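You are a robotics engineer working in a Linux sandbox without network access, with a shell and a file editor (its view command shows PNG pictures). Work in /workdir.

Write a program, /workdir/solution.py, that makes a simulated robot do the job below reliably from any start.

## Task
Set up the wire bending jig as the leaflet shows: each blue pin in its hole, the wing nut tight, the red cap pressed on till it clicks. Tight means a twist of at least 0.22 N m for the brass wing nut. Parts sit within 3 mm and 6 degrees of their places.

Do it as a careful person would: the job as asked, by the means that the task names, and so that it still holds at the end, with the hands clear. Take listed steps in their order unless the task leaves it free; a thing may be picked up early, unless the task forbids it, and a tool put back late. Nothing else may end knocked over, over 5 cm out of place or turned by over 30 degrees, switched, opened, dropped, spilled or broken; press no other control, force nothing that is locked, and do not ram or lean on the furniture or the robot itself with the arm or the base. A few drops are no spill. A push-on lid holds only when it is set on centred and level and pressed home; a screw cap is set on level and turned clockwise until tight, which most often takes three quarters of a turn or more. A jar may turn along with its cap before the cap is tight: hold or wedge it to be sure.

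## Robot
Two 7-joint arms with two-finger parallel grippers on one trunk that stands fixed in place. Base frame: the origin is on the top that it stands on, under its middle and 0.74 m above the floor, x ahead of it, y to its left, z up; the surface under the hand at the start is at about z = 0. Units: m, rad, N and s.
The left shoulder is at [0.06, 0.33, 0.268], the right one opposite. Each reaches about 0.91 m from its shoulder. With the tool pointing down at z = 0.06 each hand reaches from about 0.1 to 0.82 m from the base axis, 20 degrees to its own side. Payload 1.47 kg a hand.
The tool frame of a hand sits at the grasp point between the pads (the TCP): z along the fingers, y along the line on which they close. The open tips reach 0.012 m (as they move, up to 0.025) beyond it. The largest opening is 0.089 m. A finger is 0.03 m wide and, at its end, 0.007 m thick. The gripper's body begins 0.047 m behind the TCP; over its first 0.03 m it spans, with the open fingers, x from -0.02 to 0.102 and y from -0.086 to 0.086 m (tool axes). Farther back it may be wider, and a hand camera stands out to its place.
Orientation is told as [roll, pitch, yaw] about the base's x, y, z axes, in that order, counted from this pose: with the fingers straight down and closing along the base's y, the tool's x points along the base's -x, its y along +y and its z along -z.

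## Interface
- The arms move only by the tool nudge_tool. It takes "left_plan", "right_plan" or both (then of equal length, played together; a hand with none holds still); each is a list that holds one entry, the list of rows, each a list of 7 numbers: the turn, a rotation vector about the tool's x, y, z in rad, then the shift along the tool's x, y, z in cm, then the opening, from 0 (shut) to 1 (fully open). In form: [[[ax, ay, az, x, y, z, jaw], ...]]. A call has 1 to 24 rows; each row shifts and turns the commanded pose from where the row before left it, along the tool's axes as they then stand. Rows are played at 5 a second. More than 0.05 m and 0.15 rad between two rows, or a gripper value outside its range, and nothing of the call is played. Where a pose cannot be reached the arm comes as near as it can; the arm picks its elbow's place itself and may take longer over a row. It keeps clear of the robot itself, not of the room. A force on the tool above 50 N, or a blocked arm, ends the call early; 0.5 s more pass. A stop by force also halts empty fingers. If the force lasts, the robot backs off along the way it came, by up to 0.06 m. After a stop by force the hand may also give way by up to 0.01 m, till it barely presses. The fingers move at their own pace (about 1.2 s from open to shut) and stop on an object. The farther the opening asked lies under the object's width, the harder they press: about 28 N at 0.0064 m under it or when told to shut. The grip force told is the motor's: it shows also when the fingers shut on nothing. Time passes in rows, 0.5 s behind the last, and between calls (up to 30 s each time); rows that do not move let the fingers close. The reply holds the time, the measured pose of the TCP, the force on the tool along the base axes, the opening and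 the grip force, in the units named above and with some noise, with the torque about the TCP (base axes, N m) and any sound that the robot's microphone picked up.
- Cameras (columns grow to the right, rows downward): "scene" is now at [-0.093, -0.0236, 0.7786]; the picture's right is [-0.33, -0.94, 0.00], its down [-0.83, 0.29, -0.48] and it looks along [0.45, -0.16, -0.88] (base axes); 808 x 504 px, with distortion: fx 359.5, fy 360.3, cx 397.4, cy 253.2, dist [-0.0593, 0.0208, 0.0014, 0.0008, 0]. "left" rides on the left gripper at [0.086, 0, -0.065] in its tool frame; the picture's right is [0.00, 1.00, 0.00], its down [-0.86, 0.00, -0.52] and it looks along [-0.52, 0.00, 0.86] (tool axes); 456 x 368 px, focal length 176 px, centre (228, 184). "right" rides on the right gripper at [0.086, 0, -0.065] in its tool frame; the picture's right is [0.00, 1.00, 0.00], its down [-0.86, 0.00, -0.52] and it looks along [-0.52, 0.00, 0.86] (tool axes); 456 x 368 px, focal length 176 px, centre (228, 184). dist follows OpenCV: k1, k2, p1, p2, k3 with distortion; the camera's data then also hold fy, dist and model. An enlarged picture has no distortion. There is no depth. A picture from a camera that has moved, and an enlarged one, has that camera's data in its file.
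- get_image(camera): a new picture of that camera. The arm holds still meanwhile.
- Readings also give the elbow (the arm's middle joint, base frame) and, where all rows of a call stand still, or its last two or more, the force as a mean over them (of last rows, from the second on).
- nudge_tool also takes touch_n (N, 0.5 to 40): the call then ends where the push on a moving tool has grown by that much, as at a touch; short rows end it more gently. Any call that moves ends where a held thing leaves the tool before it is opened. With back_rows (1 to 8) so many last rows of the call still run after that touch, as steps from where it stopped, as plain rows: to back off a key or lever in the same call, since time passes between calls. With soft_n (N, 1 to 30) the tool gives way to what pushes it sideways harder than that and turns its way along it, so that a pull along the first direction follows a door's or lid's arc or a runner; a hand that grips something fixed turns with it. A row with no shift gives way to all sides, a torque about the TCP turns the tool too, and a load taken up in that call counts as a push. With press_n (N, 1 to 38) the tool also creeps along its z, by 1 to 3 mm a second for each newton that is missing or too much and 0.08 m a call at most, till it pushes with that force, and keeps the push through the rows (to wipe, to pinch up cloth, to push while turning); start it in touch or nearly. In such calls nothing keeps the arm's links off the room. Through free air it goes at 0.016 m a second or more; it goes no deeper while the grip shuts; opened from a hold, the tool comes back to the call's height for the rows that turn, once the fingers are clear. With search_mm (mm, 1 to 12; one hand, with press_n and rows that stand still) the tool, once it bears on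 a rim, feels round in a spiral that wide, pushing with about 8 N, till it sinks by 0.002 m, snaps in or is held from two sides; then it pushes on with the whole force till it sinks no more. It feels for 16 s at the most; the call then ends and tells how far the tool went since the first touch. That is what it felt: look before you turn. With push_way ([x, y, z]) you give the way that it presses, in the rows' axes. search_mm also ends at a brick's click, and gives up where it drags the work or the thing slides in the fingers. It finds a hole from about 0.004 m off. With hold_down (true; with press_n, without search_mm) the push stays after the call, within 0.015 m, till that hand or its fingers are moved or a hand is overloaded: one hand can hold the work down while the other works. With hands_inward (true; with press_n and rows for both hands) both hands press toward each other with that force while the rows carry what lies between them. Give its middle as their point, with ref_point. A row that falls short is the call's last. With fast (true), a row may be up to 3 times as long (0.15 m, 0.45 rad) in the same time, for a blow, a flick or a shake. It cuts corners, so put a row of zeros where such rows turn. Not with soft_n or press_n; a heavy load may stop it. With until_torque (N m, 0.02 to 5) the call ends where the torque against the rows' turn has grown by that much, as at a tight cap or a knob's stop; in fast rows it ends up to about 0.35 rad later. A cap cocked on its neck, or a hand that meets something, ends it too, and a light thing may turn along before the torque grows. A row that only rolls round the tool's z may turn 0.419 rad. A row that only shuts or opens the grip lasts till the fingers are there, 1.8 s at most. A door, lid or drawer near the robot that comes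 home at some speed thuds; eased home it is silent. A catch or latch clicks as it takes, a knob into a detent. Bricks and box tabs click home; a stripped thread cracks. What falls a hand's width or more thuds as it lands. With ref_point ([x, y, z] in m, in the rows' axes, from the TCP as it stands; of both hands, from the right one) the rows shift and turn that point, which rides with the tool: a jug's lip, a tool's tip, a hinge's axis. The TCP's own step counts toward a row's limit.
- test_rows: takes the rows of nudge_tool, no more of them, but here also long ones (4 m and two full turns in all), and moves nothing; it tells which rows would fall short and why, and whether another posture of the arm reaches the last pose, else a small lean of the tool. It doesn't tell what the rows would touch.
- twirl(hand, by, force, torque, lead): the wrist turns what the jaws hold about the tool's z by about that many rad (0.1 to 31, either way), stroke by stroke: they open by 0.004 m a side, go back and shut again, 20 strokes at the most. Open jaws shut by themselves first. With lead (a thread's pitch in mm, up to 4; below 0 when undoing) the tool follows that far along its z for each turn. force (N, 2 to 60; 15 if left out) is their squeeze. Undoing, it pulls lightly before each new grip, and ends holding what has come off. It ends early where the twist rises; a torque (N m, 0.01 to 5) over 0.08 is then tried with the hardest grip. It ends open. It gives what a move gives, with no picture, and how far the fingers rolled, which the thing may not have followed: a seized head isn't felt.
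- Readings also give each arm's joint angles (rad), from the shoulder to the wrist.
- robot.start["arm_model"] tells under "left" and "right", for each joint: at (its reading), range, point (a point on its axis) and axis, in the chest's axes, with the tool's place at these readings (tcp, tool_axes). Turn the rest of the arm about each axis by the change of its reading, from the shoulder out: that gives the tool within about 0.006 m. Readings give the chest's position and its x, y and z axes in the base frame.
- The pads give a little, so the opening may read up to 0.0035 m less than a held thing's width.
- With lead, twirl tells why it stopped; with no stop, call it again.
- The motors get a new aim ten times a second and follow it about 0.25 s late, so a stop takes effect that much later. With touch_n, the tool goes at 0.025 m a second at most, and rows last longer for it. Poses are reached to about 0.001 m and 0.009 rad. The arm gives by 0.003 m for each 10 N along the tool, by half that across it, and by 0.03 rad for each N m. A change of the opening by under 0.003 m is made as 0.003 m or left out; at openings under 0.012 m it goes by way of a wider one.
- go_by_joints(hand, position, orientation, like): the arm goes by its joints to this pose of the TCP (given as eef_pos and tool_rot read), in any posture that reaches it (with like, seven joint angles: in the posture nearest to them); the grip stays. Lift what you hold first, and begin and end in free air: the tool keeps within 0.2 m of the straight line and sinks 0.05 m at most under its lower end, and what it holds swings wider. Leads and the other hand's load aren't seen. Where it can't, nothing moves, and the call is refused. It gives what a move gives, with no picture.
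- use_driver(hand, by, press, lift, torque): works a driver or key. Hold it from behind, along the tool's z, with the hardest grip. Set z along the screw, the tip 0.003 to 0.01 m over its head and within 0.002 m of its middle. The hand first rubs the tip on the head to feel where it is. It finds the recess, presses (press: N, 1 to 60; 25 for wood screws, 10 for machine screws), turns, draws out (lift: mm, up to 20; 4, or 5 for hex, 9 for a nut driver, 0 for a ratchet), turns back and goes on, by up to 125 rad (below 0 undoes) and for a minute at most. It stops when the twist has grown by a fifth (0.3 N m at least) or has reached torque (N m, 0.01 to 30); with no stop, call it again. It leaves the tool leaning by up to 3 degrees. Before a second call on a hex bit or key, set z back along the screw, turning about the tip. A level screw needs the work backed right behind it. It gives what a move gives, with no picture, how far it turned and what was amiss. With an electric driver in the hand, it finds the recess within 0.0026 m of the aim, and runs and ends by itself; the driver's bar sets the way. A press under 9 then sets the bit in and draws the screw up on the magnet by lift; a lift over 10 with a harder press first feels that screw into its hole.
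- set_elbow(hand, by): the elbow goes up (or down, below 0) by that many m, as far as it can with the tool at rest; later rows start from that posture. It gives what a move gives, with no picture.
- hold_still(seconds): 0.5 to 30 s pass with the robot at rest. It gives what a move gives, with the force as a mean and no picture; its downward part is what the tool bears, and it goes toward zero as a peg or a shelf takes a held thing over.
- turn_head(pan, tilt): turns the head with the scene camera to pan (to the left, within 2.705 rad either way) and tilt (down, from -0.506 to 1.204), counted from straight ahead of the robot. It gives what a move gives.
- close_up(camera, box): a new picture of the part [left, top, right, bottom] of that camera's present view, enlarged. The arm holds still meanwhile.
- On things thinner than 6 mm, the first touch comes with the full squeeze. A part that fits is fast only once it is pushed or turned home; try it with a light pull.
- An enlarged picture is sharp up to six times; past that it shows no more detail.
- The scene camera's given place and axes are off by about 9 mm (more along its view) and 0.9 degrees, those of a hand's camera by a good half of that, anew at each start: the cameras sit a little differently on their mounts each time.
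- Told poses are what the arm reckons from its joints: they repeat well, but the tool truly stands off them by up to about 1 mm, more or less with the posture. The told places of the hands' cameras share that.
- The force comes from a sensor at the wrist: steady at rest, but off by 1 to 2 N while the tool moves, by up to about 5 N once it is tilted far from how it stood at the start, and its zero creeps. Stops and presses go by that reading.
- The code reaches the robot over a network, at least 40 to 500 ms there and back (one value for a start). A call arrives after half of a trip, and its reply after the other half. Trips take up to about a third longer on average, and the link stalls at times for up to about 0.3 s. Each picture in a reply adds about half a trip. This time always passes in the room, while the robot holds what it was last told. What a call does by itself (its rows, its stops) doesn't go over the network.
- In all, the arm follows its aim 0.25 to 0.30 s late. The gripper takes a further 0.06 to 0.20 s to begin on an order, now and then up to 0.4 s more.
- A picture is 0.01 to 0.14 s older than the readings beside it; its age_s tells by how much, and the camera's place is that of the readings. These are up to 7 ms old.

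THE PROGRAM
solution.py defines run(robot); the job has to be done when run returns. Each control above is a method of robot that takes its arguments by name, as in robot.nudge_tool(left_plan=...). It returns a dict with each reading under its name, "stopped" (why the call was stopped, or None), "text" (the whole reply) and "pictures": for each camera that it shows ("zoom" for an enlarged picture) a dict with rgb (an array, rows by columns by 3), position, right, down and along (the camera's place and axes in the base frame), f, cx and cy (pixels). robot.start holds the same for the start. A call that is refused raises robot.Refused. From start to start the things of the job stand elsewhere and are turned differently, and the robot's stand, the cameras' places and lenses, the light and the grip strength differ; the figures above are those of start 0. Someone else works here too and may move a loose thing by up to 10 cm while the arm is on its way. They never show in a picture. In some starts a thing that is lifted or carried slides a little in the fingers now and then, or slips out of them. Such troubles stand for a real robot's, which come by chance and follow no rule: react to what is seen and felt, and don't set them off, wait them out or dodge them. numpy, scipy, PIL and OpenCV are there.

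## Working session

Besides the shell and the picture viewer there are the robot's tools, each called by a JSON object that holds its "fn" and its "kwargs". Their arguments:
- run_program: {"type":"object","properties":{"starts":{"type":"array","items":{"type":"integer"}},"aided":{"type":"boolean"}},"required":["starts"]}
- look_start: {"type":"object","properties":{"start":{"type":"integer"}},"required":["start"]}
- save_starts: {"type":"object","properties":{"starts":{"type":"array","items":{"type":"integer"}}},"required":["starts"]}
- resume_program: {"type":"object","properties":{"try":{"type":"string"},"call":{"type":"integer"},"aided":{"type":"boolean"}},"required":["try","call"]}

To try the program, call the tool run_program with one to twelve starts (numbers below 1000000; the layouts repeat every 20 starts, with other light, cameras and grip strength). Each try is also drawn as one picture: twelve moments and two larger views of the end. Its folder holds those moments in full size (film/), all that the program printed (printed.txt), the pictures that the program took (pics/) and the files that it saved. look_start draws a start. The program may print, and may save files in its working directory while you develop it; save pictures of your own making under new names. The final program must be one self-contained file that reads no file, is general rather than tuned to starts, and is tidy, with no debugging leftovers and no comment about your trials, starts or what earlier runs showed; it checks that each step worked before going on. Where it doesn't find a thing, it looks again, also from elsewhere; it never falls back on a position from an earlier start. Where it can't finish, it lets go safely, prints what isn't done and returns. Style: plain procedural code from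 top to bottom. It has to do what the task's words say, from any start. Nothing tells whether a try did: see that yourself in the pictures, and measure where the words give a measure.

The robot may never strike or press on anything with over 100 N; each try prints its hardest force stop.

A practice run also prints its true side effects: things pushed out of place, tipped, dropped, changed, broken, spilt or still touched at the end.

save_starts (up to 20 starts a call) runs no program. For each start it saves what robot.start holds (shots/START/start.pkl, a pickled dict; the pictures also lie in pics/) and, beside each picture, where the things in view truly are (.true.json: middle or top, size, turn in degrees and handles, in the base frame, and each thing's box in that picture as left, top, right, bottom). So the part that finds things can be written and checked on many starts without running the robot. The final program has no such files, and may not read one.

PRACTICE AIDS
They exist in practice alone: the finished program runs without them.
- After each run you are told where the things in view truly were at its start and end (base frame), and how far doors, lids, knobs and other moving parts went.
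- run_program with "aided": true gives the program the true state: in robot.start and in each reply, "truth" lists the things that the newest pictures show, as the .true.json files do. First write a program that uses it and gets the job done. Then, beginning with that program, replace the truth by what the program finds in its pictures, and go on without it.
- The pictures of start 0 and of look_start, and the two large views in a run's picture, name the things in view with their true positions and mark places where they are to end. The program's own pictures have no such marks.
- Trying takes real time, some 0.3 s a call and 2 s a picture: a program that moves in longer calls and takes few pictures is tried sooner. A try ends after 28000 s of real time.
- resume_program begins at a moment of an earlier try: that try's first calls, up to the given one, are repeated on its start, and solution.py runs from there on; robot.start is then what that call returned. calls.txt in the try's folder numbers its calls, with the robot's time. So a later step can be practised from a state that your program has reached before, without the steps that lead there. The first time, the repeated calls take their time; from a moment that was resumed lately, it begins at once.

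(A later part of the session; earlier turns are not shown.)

{"fn": "run_program", "kwargs": {"starts": [214,201,206,215,202,200,203,204,205,207,208,209]}}

```text
start 214: the program ran to its end; ended at 1667 s after 792 calls; force stops 0; side effects: none; picture: runs/044_start214/film.png
truly, at the start (base frame, m): blue forming pin middle [0.343, 0.276, 0.034], turned 84.0 degrees; blue forming pin middle [0.369, 0.377, 0.034], turned -80.0 degrees; blue forming pin middle [0.29, 0.536, 0.014], turned -46.0 degrees; blue forming pin middle [0.455, 0.241, 0.034], turned -84.0 degrees; blue forming pin middle [0.399, -0.054, 0.034], turned 88.0 degrees; large black former middle [0.224, 0.213, 0.022], turned -170.0 degrees; small brass former middle [0.208, 0.081, 0.022], turned 180.0 degrees; yellow stop block middle [0.274, 0.344, 0.029], turned 79.0 degrees; green clamp bar middle [0.12, -0.129, 0.008], turned 17.0 degrees; white pivot collar middle [0.329, -0.215, 0.019], turned 104.0 degrees; bending lever middle [0.4, -0.195, 0.028], turned 0.0 degrees; brass wing nut middle [0.157, -0.22, 0.01], turned 67.0 degrees; red pivot cap middle [0.242, -0.083, 0.022], turned -88.0 degrees; drilled jig plate middle [0.335, 0.08, 0.041], turned -90.0 degrees; bending jig leaflet middle [0.584, 0.08, 0.133], turned -89.0 degrees; bending jig work board middle [0.315, 0.08, 0.014], turned -90.0 degrees
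truly, at the end (base frame, m): blue forming pin middle [0.395, 0.11, 0.04], turned -20.0 degrees; blue forming pin middle [0.335, 0.05, 0.04], turned 145.0 degrees; blue forming pin middle [0.305, 0.08, 0.04], turned -85.0 degrees; blue forming pin middle [0.365, 0.08, 0.04], turned -103.0 degrees; blue forming pin middle [0.365, 0.14, 0.04], turned 90.0 degrees; large black former middle [0.305, 0.08, 0.044], turned -148.0 degrees; large black former middle [0.365, 0.081, 0.044], turned -157.0 degrees; small brass former middle [0.335, 0.05, 0.044], turned -125.0 degrees; yellow stop block middle [0.35, 0.17, 0.039], turned 90.0 degrees; green clamp bar middle [0.275, 0.126, 0.037], turned -91.0 degrees; white pivot collar middle [0.385, 0.0, 0.041], turned 54.0 degrees; bending lever middle [0.309, 0.0, 0.052], turned -90.0 degrees; brass wing nut middle [0.275, 0.14, 0.059], turned 174.0 degrees; red pivot cap middle [0.385, 0.0, 0.066], turned 117.0 degrees; orange work t-shirt middle [0.297, 0.657, 0.038], its own corners (two of the hem, then the upper outer ends) [[0.306, 0.776, 0.007], [0.315, 0.64, 0.001], [0.196, 0.757, 0.005], [0.37, 0.737, 0.001]], the middle of its top edge [0.287, 0.531, 0.007], 13% lying open
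The left hand has lost the nut.
The wing nut is down and resists a twist of 0.3 N m.
The cap has clicked on.
The jig is set up as the leaflet shows.

start 201: the program ran to its end; ended at 1525 s after 839 calls; force stops 0; side effects: none; picture: runs/044_start201/film.png
truly, at the start (base frame, m): blue forming pin middle [0.44, 0.195, 0.034], turned 92.0 degrees; blue forming pin middle [0.438, 0.233, 0.034], turned 100.0 degrees; blue forming pin middle [0.317, 0.358, 0.034], turned -84.0 degrees; blue forming pin middle [0.463, 0.148, 0.034], turned 75.0 degrees; blue forming pin middle [0.455, -0.136, 0.034], turned -142.0 degrees; large black former middle [0.21, 0.057, 0.022], turned -88.0 degrees; large black former middle [0.211, 0.133, 0.022], turned -127.0 degrees; small brass former middle [0.168, -0.062, 0.022], turned -4.0 degrees; yellow stop block middle [0.27, 0.307, 0.029], turned 175.0 degrees; green clamp bar middle [0.176, -0.285, 0.024], turned -122.0 degrees; white pivot collar middle [0.284, -0.445, 0.019], turned -97.0 degrees; bending lever middle [0.4, -0.345, 0.028], turned 0.0 degrees; brass wing nut middle [0.151, -0.361, 0.01], turned -177.0 degrees; red pivot cap middle [0.29, -0.387, 0.022], turned -38.0 degrees; bending jig leaflet middle [0.594, 0.039, 0.133], turned -92.0 degrees; drilled jig plate middle [0.335, -0.07, 0.041], turned -90.0 degrees
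truly, at the end (base frame, m): blue forming pin middle [0.365, -0.01, 0.04], turned 130.0 degrees; blue forming pin middle [0.365, -0.07, 0.04], turned 69.0 degrees; blue forming pin middle [0.305, -0.07, 0.04], turned 65.0 degrees; blue forming pin middle [0.395, -0.04, 0.04], turned 55.0 degrees; blue forming pin middle [0.335, -0.1, 0.04], turned -42.0 degrees; large black former middle [0.305, -0.07, 0.044], turned -24.0 degrees; large black former middle [0.365, -0.07, 0.044], turned 123.0 degrees; small brass former middle [0.335, -0.1, 0.044], turned -128.0 degrees; yellow stop block middle [0.35, 0.02, 0.039], turned 90.0 degrees; green clamp bar middle [0.275, -0.023, 0.037], turned -90.0 degrees; white pivot collar middle [0.385, -0.15, 0.041], turned -130.0 degrees; bending lever middle [0.31, -0.15, 0.052], turned -90.0 degrees; brass wing nut middle [0.275, -0.01, 0.059], turned 55.0 degrees; red pivot cap middle [0.385, -0.15, 0.066], turned -96.0 degrees
The wing nut is down and resists a twist of 0.3 N m.
The right hand has lost the cap.
The cap has clicked on.
The jig is set up as the leaflet shows.

start 206: the program ran to its end; ended at 1126 s after 684 calls; force stops 0; side effects: none; picture: runs/044_start206/film.png
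truly, at the start (base frame, m): blue forming pin middle [0.514, 0.316, 0.034], turned 175.0 degrees; blue forming pin middle [0.482, 0.373, 0.034], turned 49.0 degrees; blue forming pin middle [0.377, 0.367, 0.034], turned 28.0 degrees; blue forming pin middle [0.481, 0.128, 0.034], turned -57.0 degrees; blue forming pin middle [0.422, 0.184, 0.034], turned -109.0 degrees; large black former middle [0.256, 0.327, 0.022], turned -164.0 degrees; large black former middle [0.216, 0.035, 0.022], turned 140.0 degrees; small brass former middle [0.327, 0.204, 0.022], turned 89.0 degrees; yellow stop block middle [0.216, 0.121, 0.029], turned -167.0 degrees; green clamp bar middle [0.167, -0.318, 0.008], turned -58.0 degrees; white pivot collar middle [0.344, -0.373, 0.019], turned -146.0 degrees; bending lever middle [0.45, -0.295, 0.028], turned 0.0 degrees; brass wing nut middle [0.172, -0.259, 0.008], turned 0.0 degrees; red pivot cap middle [0.257, -0.125, 0.022], turned 163.0 degrees; drilled jig plate middle [0.385, -0.02, 0.041], turned -90.0 degrees; bending jig work board middle [0.365, -0.02, 0.014], turned -90.0 degrees
truly, at the end (base frame, m): blue forming pin middle [0.385, -0.05, 0.04], turned -66.0 degrees; blue forming pin middle [0.415, 0.04, 0.04], turned 13.0 degrees; blue forming pin middle [0.415, -0.02, 0.04], turned -123.0 degrees; blue forming pin middle [0.445, 0.01, 0.04], turned -146.0 degrees; blue forming pin middle [0.355, -0.02, 0.04], turned -145.0 degrees; large black former middle [0.356, -0.02, 0.044], turned 154.0 degrees; large black former middle [0.416, -0.02, 0.044], turned 52.0 degrees; small brass former middle [0.386, -0.05, 0.044], turned 165.0 degrees; yellow stop block middle [0.401, 0.07, 0.039], turned -90.0 degrees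; green clamp bar middle [0.326, 0.026, 0.037], turned -90.0 degrees; white pivot collar middle [0.435, -0.1, 0.041], turned 127.0 degrees; bending lever middle [0.36, -0.1, 0.052], turned -90.0 degrees; brass wing nut middle [0.325, 0.04, 0.059], turned -16.0 degrees; red pivot cap middle [0.435, -0.1, 0.066], turned 151.0 degrees
The wing nut is down and resists a twist of 0.3 N m.
The left hand has lost the brass former.
The right hand has lost the collar.
The cap has clicked on.
The jig is set up as the leaflet shows.

start 215: the program ran to its end; ended at 1221 s after 684 calls; force stops 0; side effects: none; picture: runs/044_start215/film.png
truly, at the start (base frame, m): blue forming pin middle [0.537, 0.252, 0.006], turned 87.0 degrees; blue forming pin middle [0.456, 0.303, 0.034], turned -60.0 degrees; blue forming pin middle [0.482, 0.208, 0.034], turned -100.0 degrees; blue forming pin middle [0.514, 0.107, 0.034], turned -78.0 degrees; blue forming pin middle [0.437, 0.03, 0.034], turned -105.0 degrees; large black former middle [0.339, 0.036, 0.022], turned -123.0 degrees; large black former middle [0.357, 0.218, 0.022], turned -96.0 degrees; small brass former middle [0.222, -0.141, 0.022], turned 115.0 degrees; yellow stop block middle [0.268, 0.1, 0.03], turned -48.0 degrees; green clamp bar middle [0.157, -0.346, 0.008], turned -80.0 degrees; white pivot collar middle [0.363, -0.483, 0.019], turned 19.0 degrees; bending lever middle [0.45, -0.395, 0.028], turned 0.0 degrees; brass wing nut middle [0.198, -0.424, 0.008], turned -150.0 degrees; red pivot cap middle [0.261, -0.524, 0.022], turned 28.0 degrees; drilled jig plate middle [0.385, -0.12, 0.041], turned -90.0 degrees; bending jig work board middle [0.365, -0.12, 0.014], turned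 -90.0 degrees
truly, at the end (base frame, m): blue forming pin middle [0.355, -0.12, 0.04], turned -24.0 degrees; blue forming pin middle [0.415, -0.06, 0.04], turned -60.0 degrees; blue forming pin middle [0.415, -0.12, 0.04], turned -168.0 degrees; blue forming pin middle [0.385, -0.15, 0.04], turned 114.0 degrees; blue forming pin middle [0.445, -0.09, 0.04], turned -119.0 degrees; large black former middle [0.355, -0.12, 0.044], turned -152.0 degrees; large black former middle [0.416, -0.12, 0.044], turned 35.0 degrees; small brass former middle [0.385, -0.15, 0.044], turned 125.0 degrees; yellow stop block middle [0.4, -0.03, 0.039], turned 90.0 degrees; green clamp bar middle [0.326, -0.074, 0.037], turned -91.0 degrees; white pivot collar middle [0.435, -0.2, 0.041], turned -54.0 degrees; bending lever middle [0.36, -0.199, 0.052], turned -90.0 degrees; brass wing nut middle [0.325, -0.06, 0.059], turned -124.0 degrees; red pivot cap middle [0.435, -0.2, 0.066], turned -171.0 degrees
The wing nut is down and resists a twist of 0.3 N m.
The cap has clicked on.
The jig is set up as the leaflet shows.

start 202: the program ran to its end; ended at 1340 s after 692 calls; force stops 0; side effects: none; picture: runs/044_start202/film.png
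truly, at the start (base frame, m): blue forming pin middle [0.471, 0.283, 0.02], turned -167.0 degrees; blue forming pin middle [0.45, 0.421, 0.034], turned -37.0 degrees; blue forming pin middle [0.332, 0.445, 0.034], turned -156.0 degrees; blue forming pin middle [0.36, 0.174, 0.034], turned -115.0 degrees; blue forming pin middle [0.464, 0.019, 0.034], turned 56.0 degrees; large black former middle [0.312, 0.203, 0.022], turned -119.0 degrees; large black former middle [0.202, 0.182, 0.022], turned -70.0 degrees; small brass former middle [0.193, 0.235, 0.022], turned 73.0 degrees; yellow stop block middle [0.12, 0.231, 0.015], turned 60.0 degrees; green clamp bar middle [0.182, -0.217, 0.024], turned 102.0 degrees; white pivot collar middle [0.168, -0.11, 0.019], turned 174.0 degrees; bending lever middle [0.4, -0.245, 0.028], turned 0.0 degrees; brass wing nut middle [0.14, -0.191, 0.008], turned 179.0 degrees; red pivot cap middle [0.276, -0.36, 0.022], turned 173.0 degrees; drilled jig plate middle [0.335, 0.03, 0.041], turned -90.0 degrees; bending jig leaflet middle [0.595, 0.03, 0.133], turned -90.0 degrees
truly, at the end (base frame, m): blue forming pin middle [0.305, 0.03, 0.04], turned 152.0 degrees; blue forming pin middle [0.335, 0.0, 0.04], turned -79.0 degrees; blue forming pin middle [0.365, 0.03, 0.04], turned 175.0 degrees; blue forming pin middle [0.395, 0.06, 0.04], turned -47.0 degrees; blue forming pin middle [0.365, 0.09, 0.04], turned 55.0 degrees; large black former middle [0.365, 0.03, 0.044], turned 166.0 degrees; large black former middle [0.305, 0.03, 0.044], turned -142.0 degrees; small brass former middle [0.336, 0.001, 0.044], turned 146.0 degrees; yellow stop block middle [0.35, 0.12, 0.039], turned 90.0 degrees; green clamp bar middle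 [0.274, 0.076, 0.037], turned -89.0 degrees; white pivot collar middle [0.385, -0.05, 0.041], turned -23.0 degrees; bending lever middle [0.31, -0.05, 0.052], turned -90.0 degrees; brass wing nut middle [0.275, 0.09, 0.059], turned -8.0 degrees; red pivot cap middle [0.385, -0.05, 0.066], turned -127.0 degrees; orange work t-shirt middle [0.304, 0.608, 0.04], its own corners (two of the hem, then the upper outer ends) [[0.306, 0.726, 0.007], [0.315, 0.59, 0.001], [0.197, 0.707, 0.005], [0.37, 0.687, 0.001]], the middle of its top edge [0.284, 0.48, 0.01], 13% lying open
The wing nut is down and resists a twist of 0.3 N m.
The cap has clicked on.
The jig is set up as the leaflet shows.

start 200: the program ran to its end; ended at 1097 s after 636 calls; force stops 0; side effects: none; picture: runs/044_start200/film.png
truly, at the start (base frame, m): blue forming pin middle [0.409, 0.278, 0.034], turned 177.0 degrees; blue forming pin middle [0.376, 0.265, 0.034], turned -137.0 degrees; blue forming pin middle [0.392, 0.191, 0.034], turned -89.0 degrees; blue forming pin middle [0.495, 0.1, 0.034], turned 132.0 degrees; blue forming pin middle [0.45, 0.065, 0.034], turned -90.0 degrees; large black former middle [0.341, 0.151, 0.022], turned 65.0 degrees; large black former middle [0.225, -0.142, 0.022], turned -179.0 degrees; small brass former middle [0.27, -0.029, 0.022], turned -11.0 degrees; yellow stop block middle [0.197, 0.134, 0.015], turned 177.0 degrees; green clamp bar middle [0.207, -0.333, 0.014], turned -131.0 degrees; white pivot collar middle [0.355, -0.287, 0.019], turned 41.0 degrees; bending lever middle [0.45, -0.395, 0.028], turned 0.0 degrees; brass wing nut middle [0.203, -0.425, 0.01], turned 54.0 degrees; red pivot cap middle [0.234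, -0.484, 0.022], turned -48.0 degrees; drilled jig plate middle [0.385, -0.12, 0.041], turned -90.0 degrees; bending jig work board middle [0.365, -0.12, 0.014], turned -90.0 degrees
truly, at the end (base frame, m): blue forming pin middle [0.385, -0.15, 0.04], turned -30.0 degrees; blue forming pin middle [0.415, -0.12, 0.04], turned 15.0 degrees; blue forming pin middle [0.355, -0.12, 0.04], turned -118.0 degrees; blue forming pin middle [0.445, -0.09, 0.04], turned -141.0 degrees; blue forming pin middle [0.415, -0.06, 0.04], turned -78.0 degrees; large black former middle [0.415, -0.12, 0.044], turned -106.0 degrees; large black former middle [0.355, -0.12, 0.044], turned 162.0 degrees; small brass former middle [0.385, -0.15, 0.044], turned -128.0 degrees; yellow stop block middle [0.4, -0.03, 0.039], turned 90.0 degrees; green clamp bar middle [0.325, -0.074, 0.037], turned -90.0 degrees; white pivot collar middle [0.435, -0.2, 0.041], turned 50.0 degrees; bending lever middle [0.36, -0.2, 0.052], turned -90.0 degrees; brass wing nut middle [0.325, -0.06, 0.059], turned 57.0 degrees; red pivot cap middle [0.435, -0.2, 0.066], turned 28.0 degrees
The wing nut is down and resists a twist of 0.3 N m.
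The right hand has lost the black former.
The cap has clicked on.
The jig is set up as the leaflet shows.

start 203: the program ran to its end; ended at 1250 s after 679 calls; force stops 0; side effects: none; picture: runs/044_start203/film.png
truly, at the start (base frame, m): blue forming pin middle [0.522, 0.415, 0.02], turned -70.0 degrees; blue forming pin middle [0.536, 0.461, 0.006], turned 89.0 degrees; blue forming pin middle [0.512, 0.333, 0.034], turned 107.0 degrees; blue forming pin middle [0.49, -0.062, 0.034], turned 103.0 degrees; blue forming pin middle [0.523, 0.157, 0.02], turned 47.0 degrees; large black former middle [0.256, 0.134, 0.022], turned 129.0 degrees; large black former middle [0.285, 0.389, 0.022], turned 50.0 degrees; small brass former middle [0.281, 0.228, 0.022], turned 162.0 degrees; yellow stop block middle [0.204, 0.409, 0.019], turned -180.0 degrees; green clamp bar middle [0.198, -0.227, 0.014], turned 161.0 degrees; white pivot collar middle [0.24, -0.118, 0.019], turned 105.0 degrees; bending lever middle [0.45, -0.245, 0.028], turned 0.0 degrees; brass wing nut middle [0.289, -0.252, 0.022], turned 17.0 degrees; red pivot cap middle [0.197, -0.089, 0.008], turned -85.0 degrees; drilled jig plate middle [0.385, 0.03, 0.041], turned -90.0 degrees; bending jig work board middle [0.365, 0.03, 0.014], turned -90.0 degrees
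truly, at the end (base frame, m): blue forming pin middle [0.385, 0.0, 0.04], turned -99.0 degrees; blue forming pin middle [0.355, 0.03, 0.04], turned -161.0 degrees; blue forming pin middle [0.415, 0.09, 0.04], turned 127.0 degrees; blue forming pin middle [0.445, 0.061, 0.04], turned -81.0 degrees; blue forming pin middle [0.415, 0.03, 0.04], turned 7.0 degrees; large black former middle [0.415, 0.03, 0.044], turned 157.0 degrees; large black former middle [0.356, 0.03, 0.044], turned -15.0 degrees; small brass former middle [0.385, 0.0, 0.044], turned 24.0 degrees; yellow stop block middle [0.4, 0.12, 0.039], turned 90.0 degrees; green clamp bar middle [0.326, 0.076, 0.037], turned -90.0 degrees; white pivot collar middle [0.435, -0.05, 0.041], turned -17.0 degrees; bending lever middle [0.36, -0.049, 0.052], turned -90.0 degrees; brass wing nut middle [0.325, 0.09, 0.059], turned -14.0 degrees; red pivot cap middle [0.435, -0.05, 0.066], turned -40.0 degrees
The wing nut is down and resists a twist of 0.3 N m.
The cap has clicked on.
The jig is set up as the leaflet shows.

start 204: the program ran to its end; ended at 1350 s after 732 calls; force stops 0; side effects: none; picture: runs/044_start204/film.png
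truly, at the start (base frame, m): blue forming pin middle [0.492, 0.295, 0.034], turned -110.0 degrees; blue forming pin middle [0.505, 0.36, 0.034], turned -56.0 degrees; blue forming pin middle [0.484, 0.397, 0.034], turned 134.0 degrees; blue forming pin middle [0.536, 0.162, 0.017], turned -163.0 degrees; blue forming pin middle [0.484, 0.143, 0.034], turned -2.0 degrees; large black former middle [0.179, 0.201, 0.008], turned 93.0 degrees; large black former middle [0.199, 0.351, 0.015], turned -87.0 degrees; small brass former middle [0.182, 0.007, 0.008], turned 43.0 degrees; yellow stop block middle [0.226, 0.289, 0.029], turned 119.0 degrees; green clamp bar middle [0.258, -0.29, 0.022], turned 29.0 degrees; white pivot collar middle [0.319, -0.318, 0.019], turned -39.0 degrees; bending lever middle [0.45, -0.245, 0.028], turned 0.0 degrees; brass wing nut middle [0.206, -0.209, 0.011], turned 135.0 degrees; red pivot cap middle [0.193, -0.149, 0.008], turned -54.0 degrees; drilled jig plate middle [0.385, 0.03, 0.041], turned -90.0 degrees; bending jig leaflet middle [0.638, 0.155, 0.133], turned -89.0 degrees
truly, at the end (base frame, m): blue forming pin middle [0.415, 0.09, 0.04], turned -59.0 degrees; blue forming pin middle [0.385, 0.0, 0.04], turned 55.0 degrees; blue forming pin middle [0.415, 0.03, 0.04], turned -96.0 degrees; blue forming pin middle [0.355, 0.03, 0.04], turned -109.0 degrees; blue forming pin middle [0.445, 0.06, 0.04], turned 119.0 degrees; large black former middle [0.415, 0.03, 0.044], turned 2.0 degrees; large black former middle [0.355, 0.03, 0.044], turned 91.0 degrees; small brass former middle [0.385, 0.0, 0.044], turned 140.0 degrees; yellow stop block middle [0.4, 0.12, 0.039], turned 90.0 degrees; green clamp bar middle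 [0.325, 0.076, 0.037], turned -90.0 degrees; white pivot collar middle [0.435, -0.05, 0.041], turned -161.0 degrees; bending lever middle [0.36, -0.051, 0.052], turned -90.0 degrees; brass wing nut middle [0.325, 0.09, 0.059], turned -12.0 degrees; red pivot cap middle [0.435, -0.05, 0.066], turned -118.0 degrees
The left hand has lost the nut.
The wing nut is down and resists a twist of 0.3 N m.
The cap has clicked on.
The jig is set up as the leaflet shows.

start 205: the program ran to its end; ended at 1250 s after 712 calls; force stops 0; side effects: none; picture: runs/044_start205/film.png
truly, at the start (base frame, m): blue forming pin middle [0.493, 0.28, 0.034], turned -169.0 degrees; blue forming pin middle [0.522, 0.211, 0.02], turned 72.0 degrees; blue forming pin middle [0.413, 0.284, 0.034], turned 164.0 degrees; blue forming pin middle [0.496, 0.12, 0.034], turned -13.0 degrees; blue forming pin middle [0.449, 0.066, 0.034], turned 139.0 degrees; large black former middle [0.317, 0.236, 0.022], turned -113.0 degrees; large black former middle [0.286, 0.33, 0.022], turned -133.0 degrees; small brass former middle [0.285, 0.151, 0.022], turned 112.0 degrees; yellow stop block middle [0.24, -0.012, 0.029], turned -61.0 degrees; green clamp bar middle [0.297, -0.326, 0.024], turned 46.0 degrees; white pivot collar middle [0.259, -0.205, 0.019], turned -113.0 degrees; bending lever middle [0.45, -0.345, 0.028], turned 0.0 degrees; brass wing nut middle [0.194, -0.383, 0.008], turned 63.0 degrees; red pivot cap middle [0.17, -0.206, 0.008], turned -40.0 degrees; drilled jig plate middle [0.385, -0.07, 0.041], turned -90.0 degrees; bending jig work board middle [0.365, -0.07, 0.014], turned -90.0 degrees
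truly, at the end (base frame, m): blue forming pin middle [0.385, -0.1, 0.04], turned 138.0 degrees; blue forming pin middle [0.355, -0.07, 0.04], turned 29.0 degrees; blue forming pin middle [0.415, -0.07, 0.04], turned 33.0 degrees; blue forming pin middle [0.415, -0.01, 0.04], turned 86.0 degrees; blue forming pin middle [0.445, -0.04, 0.04], turned -135.0 degrees; large black former middle [0.415, -0.071, 0.044], turned 77.0 degrees; large black former middle [0.356, -0.07, 0.044], turned 167.0 degrees; small brass former middle [0.385, -0.1, 0.044], turned 15.0 degrees; yellow stop block middle [0.4, 0.02, 0.039], turned 90.0 degrees; green clamp bar middle [0.325, -0.024, 0.037], turned -91.0 degrees; white pivot collar middle [0.435, -0.15, 0.041], turned -115.0 degrees; bending lever middle [0.36, -0.15, 0.052], turned -90.0 degrees; brass wing nut middle [0.325, -0.01, 0.059], turned 57.0 degrees; red pivot cap middle [0.435, -0.15, 0.066], turned 87.0 degrees
The wing nut is down and resists a twist of 0.3 N m.
The cap has clicked on.
The jig is set up as the leaflet shows.

start 207: the program ran to its end; ended at 1277 s after 756 calls; force stops 0; side effects: none; picture: runs/044_start207/film.png
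truly, at the start (base frame, m): blue forming pin middle [0.412, 0.291, 0.034], turned 50.0 degrees; blue forming pin middle [0.42, 0.402, 0.034], turned 37.0 degrees; blue forming pin middle [0.527, 0.393, 0.02], turned -59.0 degrees; blue forming pin middle [0.526, 0.015, 0.02], turned 80.0 degrees; blue forming pin middle [0.507, 0.059, 0.034], turned 135.0 degrees; large black former middle [0.313, 0.366, 0.022], turned 25.0 degrees; large black former middle [0.329, 0.277, 0.022], turned -22.0 degrees; small brass former middle [0.178, 0.15, 0.008], turned -156.0 degrees; yellow stop block middle [0.24, 0.349, 0.03], turned 43.0 degrees; green clamp bar middle [0.205, -0.19, 0.014], turned -144.0 degrees; white pivot collar middle [0.236, -0.131, 0.019], turned -23.0 degrees; bending lever middle [0.45, -0.245, 0.028], turned 0.0 degrees; brass wing nut middle [0.249, -0.267, 0.022], turned 10.0 degrees; red pivot cap middle [0.352, -0.204, 0.022], turned -119.0 degrees; drilled jig plate middle [0.385, 0.03, 0.041], turned -90.0 degrees; bending jig work board middle [0.365, 0.03, 0.014], turned -90.0 degrees
truly, at the end (base frame, m): blue forming pin middle [0.386, 0.001, 0.04], turned 104.0 degrees; blue forming pin middle [0.355, 0.03, 0.04], turned 43.0 degrees; blue forming pin middle [0.445, 0.06, 0.04], turned -176.0 degrees; blue forming pin middle [0.415, 0.03, 0.04], turned 67.0 degrees; blue forming pin middle [0.415, 0.09, 0.04], turned -65.0 degrees; large black former middle [0.416, 0.03, 0.044], turned -149.0 degrees; large black former middle [0.355, 0.03, 0.044], turned 9.0 degrees; small brass former middle [0.386, 0.001, 0.044], turned -82.0 degrees; yellow stop block middle [0.401, 0.121, 0.039], turned 90.0 degrees; green clamp bar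 middle [0.326, 0.076, 0.037], turned -90.0 degrees; white pivot collar middle [0.435, -0.05, 0.041], turned 3.0 degrees; bending lever middle [0.359, -0.05, 0.052], turned -90.0 degrees; brass wing nut middle [0.325, 0.09, 0.059], turned -14.0 degrees; red pivot cap middle [0.435, -0.05, 0.066], turned 13.0 degrees
The wing nut is down and resists a twist of 0.3 N m.
The left hand has lost the pin.
The left hand has lost the pin.
The left hand has lost the pin.
The cap has clicked on.
The jig is set up as the leaflet shows.

start 208: the program ran to its end; ended at 1398 s after 753 calls; force stops 0; side effects: none; picture: runs/044_start208/film.png
truly, at the start (base frame, m): blue forming pin middle [0.5, 0.407, 0.034], turned 93.0 degrees; blue forming pin middle [0.535, 0.335, 0.006], turned 90.0 degrees; blue forming pin middle [0.511, 0.307, 0.034], turned -84.0 degrees; blue forming pin middle [0.522, 0.04, 0.02], turned -171.0 degrees; blue forming pin middle [0.535, 0.164, 0.013], turned 58.0 degrees; large black former middle [0.221, 0.075, 0.022], turned 157.0 degrees; large black former middle [0.245, 0.177, 0.022], turned 139.0 degrees; small brass former middle [0.369, 0.401, 0.022], turned 58.0 degrees; yellow stop block middle [0.191, 0.367, 0.009], turned -19.0 degrees; green clamp bar middle [0.183, -0.285, 0.008], turned 30.0 degrees; white pivot collar middle [0.352, -0.212, 0.019], turned 20.0 degrees; bending lever middle [0.45, -0.245, 0.028], turned 0.0 degrees; brass wing nut middle [0.183, -0.205, 0.008], turned -43.0 degrees; red pivot cap middle [0.316, -0.253, 0.022], turned -172.0 degrees; drilled jig plate middle [0.385, 0.03, 0.041], turned -90.0 degrees; bending jig work board middle [0.365, 0.03, 0.014], turned -90.0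 degrees
truly, at the end (base frame, m): blue forming pin middle [0.445, 0.06, 0.04], turned 44.0 degrees; blue forming pin middle [0.355, 0.03, 0.04], turned -88.0 degrees; blue forming pin middle [0.415, 0.09, 0.04], turned 57.0 degrees; blue forming pin middle [0.415, 0.03, 0.04], turned -61.0 degrees; blue forming pin middle [0.385, 0.0, 0.04], turned 169.0 degrees; large black former middle [0.355, 0.03, 0.044], turned 106.0 degrees; large black former middle [0.416, 0.03, 0.044], turned -176.0 degrees; small brass former middle [0.385, -0.001, 0.044], turned -109.0 degrees; yellow stop block middle [0.4, 0.12, 0.039], turned 90.0 degrees; green clamp bar middle [0.325, 0.076, 0.037], turned -90.0 degrees; white pivot collar middle [0.435, -0.05, 0.041], turned 180.0 degrees; bending lever middle [0.359, -0.05, 0.052], turned -90.0 degrees; brass wing nut middle [0.325, 0.09, 0.059], turned -13.0 degrees; red pivot cap middle [0.435, -0.05, 0.066], turned -52.0 degrees
The wing nut is down and resists a twist of 0.3 N m.
The cap has clicked on.
The jig is set up as the leaflet shows.

start 209: the program ran to its end; ended at 1347 s after 757 calls; force stops 0; side effects: none; picture: runs/044_start209/film.png
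truly, at the start (base frame, m): blue forming pin middle [0.537, 0.37, 0.006], turned 90.0 degrees; blue forming pin middle [0.4, 0.351, 0.034], turned 28.0 degrees; blue forming pin middle [0.486, 0.356, 0.034], turned -169.0 degrees; blue forming pin middle [0.507, 0.244, 0.034], turned -115.0 degrees; blue forming pin middle [0.486, 0.179, 0.034], turned 85.0 degrees; large black former middle [0.276, 0.224, 0.022], turned 59.0 degrees; large black former middle [0.187, 0.117, 0.008], turned -173.0 degrees; small brass former middle [0.309, 0.429, 0.022], turned 178.0 degrees; yellow stop block middle [0.173, 0.189, 0.015], turned -103.0 degrees; green clamp bar middle [0.211, -0.278, 0.016], turned -22.0 degrees; white pivot collar middle [0.325, -0.114, 0.019], turned 117.0 degrees; bending lever middle [0.45, -0.245, 0.028], turned 0.0 degrees; brass wing nut middle [0.193, -0.199, 0.008], turned -110.0 degrees; red pivot cap middle [0.307, -0.189, 0.022], turned -48.0 degrees; bending jig leaflet middle [0.643, -0.007, 0.133], turned -91.0 degrees; drilled jig plate middle [0.385, 0.03, 0.041], turned -90.0 degrees
truly, at the end (base frame, m): blue forming pin middle [0.385, 0.0, 0.04], turned -70.0 degrees; blue forming pin middle [0.445, 0.06, 0.04], turned -122.0 degrees; blue forming pin middle [0.355, 0.03, 0.04], turned 136.0 degrees; blue forming pin middle [0.415, 0.03, 0.04], turned -156.0 degrees; blue forming pin middle [0.415, 0.09, 0.04], turned 92.0 degrees; large black former middle [0.355, 0.03, 0.044], turned 34.0 degrees; large black former middle [0.415, 0.03, 0.044], turned -9.0 degrees; small brass former middle [0.385, 0.0, 0.044], turned -31.0 degrees; yellow stop block middle [0.4, 0.12, 0.039], turned -91.0 degrees; green clamp bar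 middle [0.325, 0.076, 0.037], turned -90.0 degrees; white pivot collar middle [0.435, -0.05, 0.041], turned 35.0 degrees; bending lever middle [0.36, -0.05, 0.052], turned -90.0 degrees; brass wing nut middle [0.325, 0.09, 0.059], turned -12.0 degrees; red pivot cap middle [0.435, -0.05, 0.066], turned -120.0 degrees
The left hand has lost the block.
The left hand has lost the nut.
The wing nut is down and resists a twist of 0.3 N m.
The cap has clicked on.
The jig is set up as the leaflet shows.
```

```bash
cd /workdir && cmp solution.py data/solution_044.py && ls runs | tail -14 && ls runs/044_start214 && cat runs/044_start214/printed.txt && ls runs/044_start214/film
```

```text
043_start175
043_start194
044_start200
044_start201
044_start202
044_start203
044_start204
044_start205
044_start206
044_start207
044_start208
044_start209
044_start214
044_start215
calls.txt
film
film.png
pics
printed.txt
solution.py
The left hand has lost the nut.
The wing nut is down and resists a twist of 0.3 N m.
The cap has clicked on.
The jig is set up as the leaflet shows.
00_0s.png
01_51s.png
02_90s.png
03_163s.png
04_267s.png
05_385s.png
06_595s.png
07_776s.png
08_962s.png
09_1188s.png
10_1388s.png
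11_1667s.png
```

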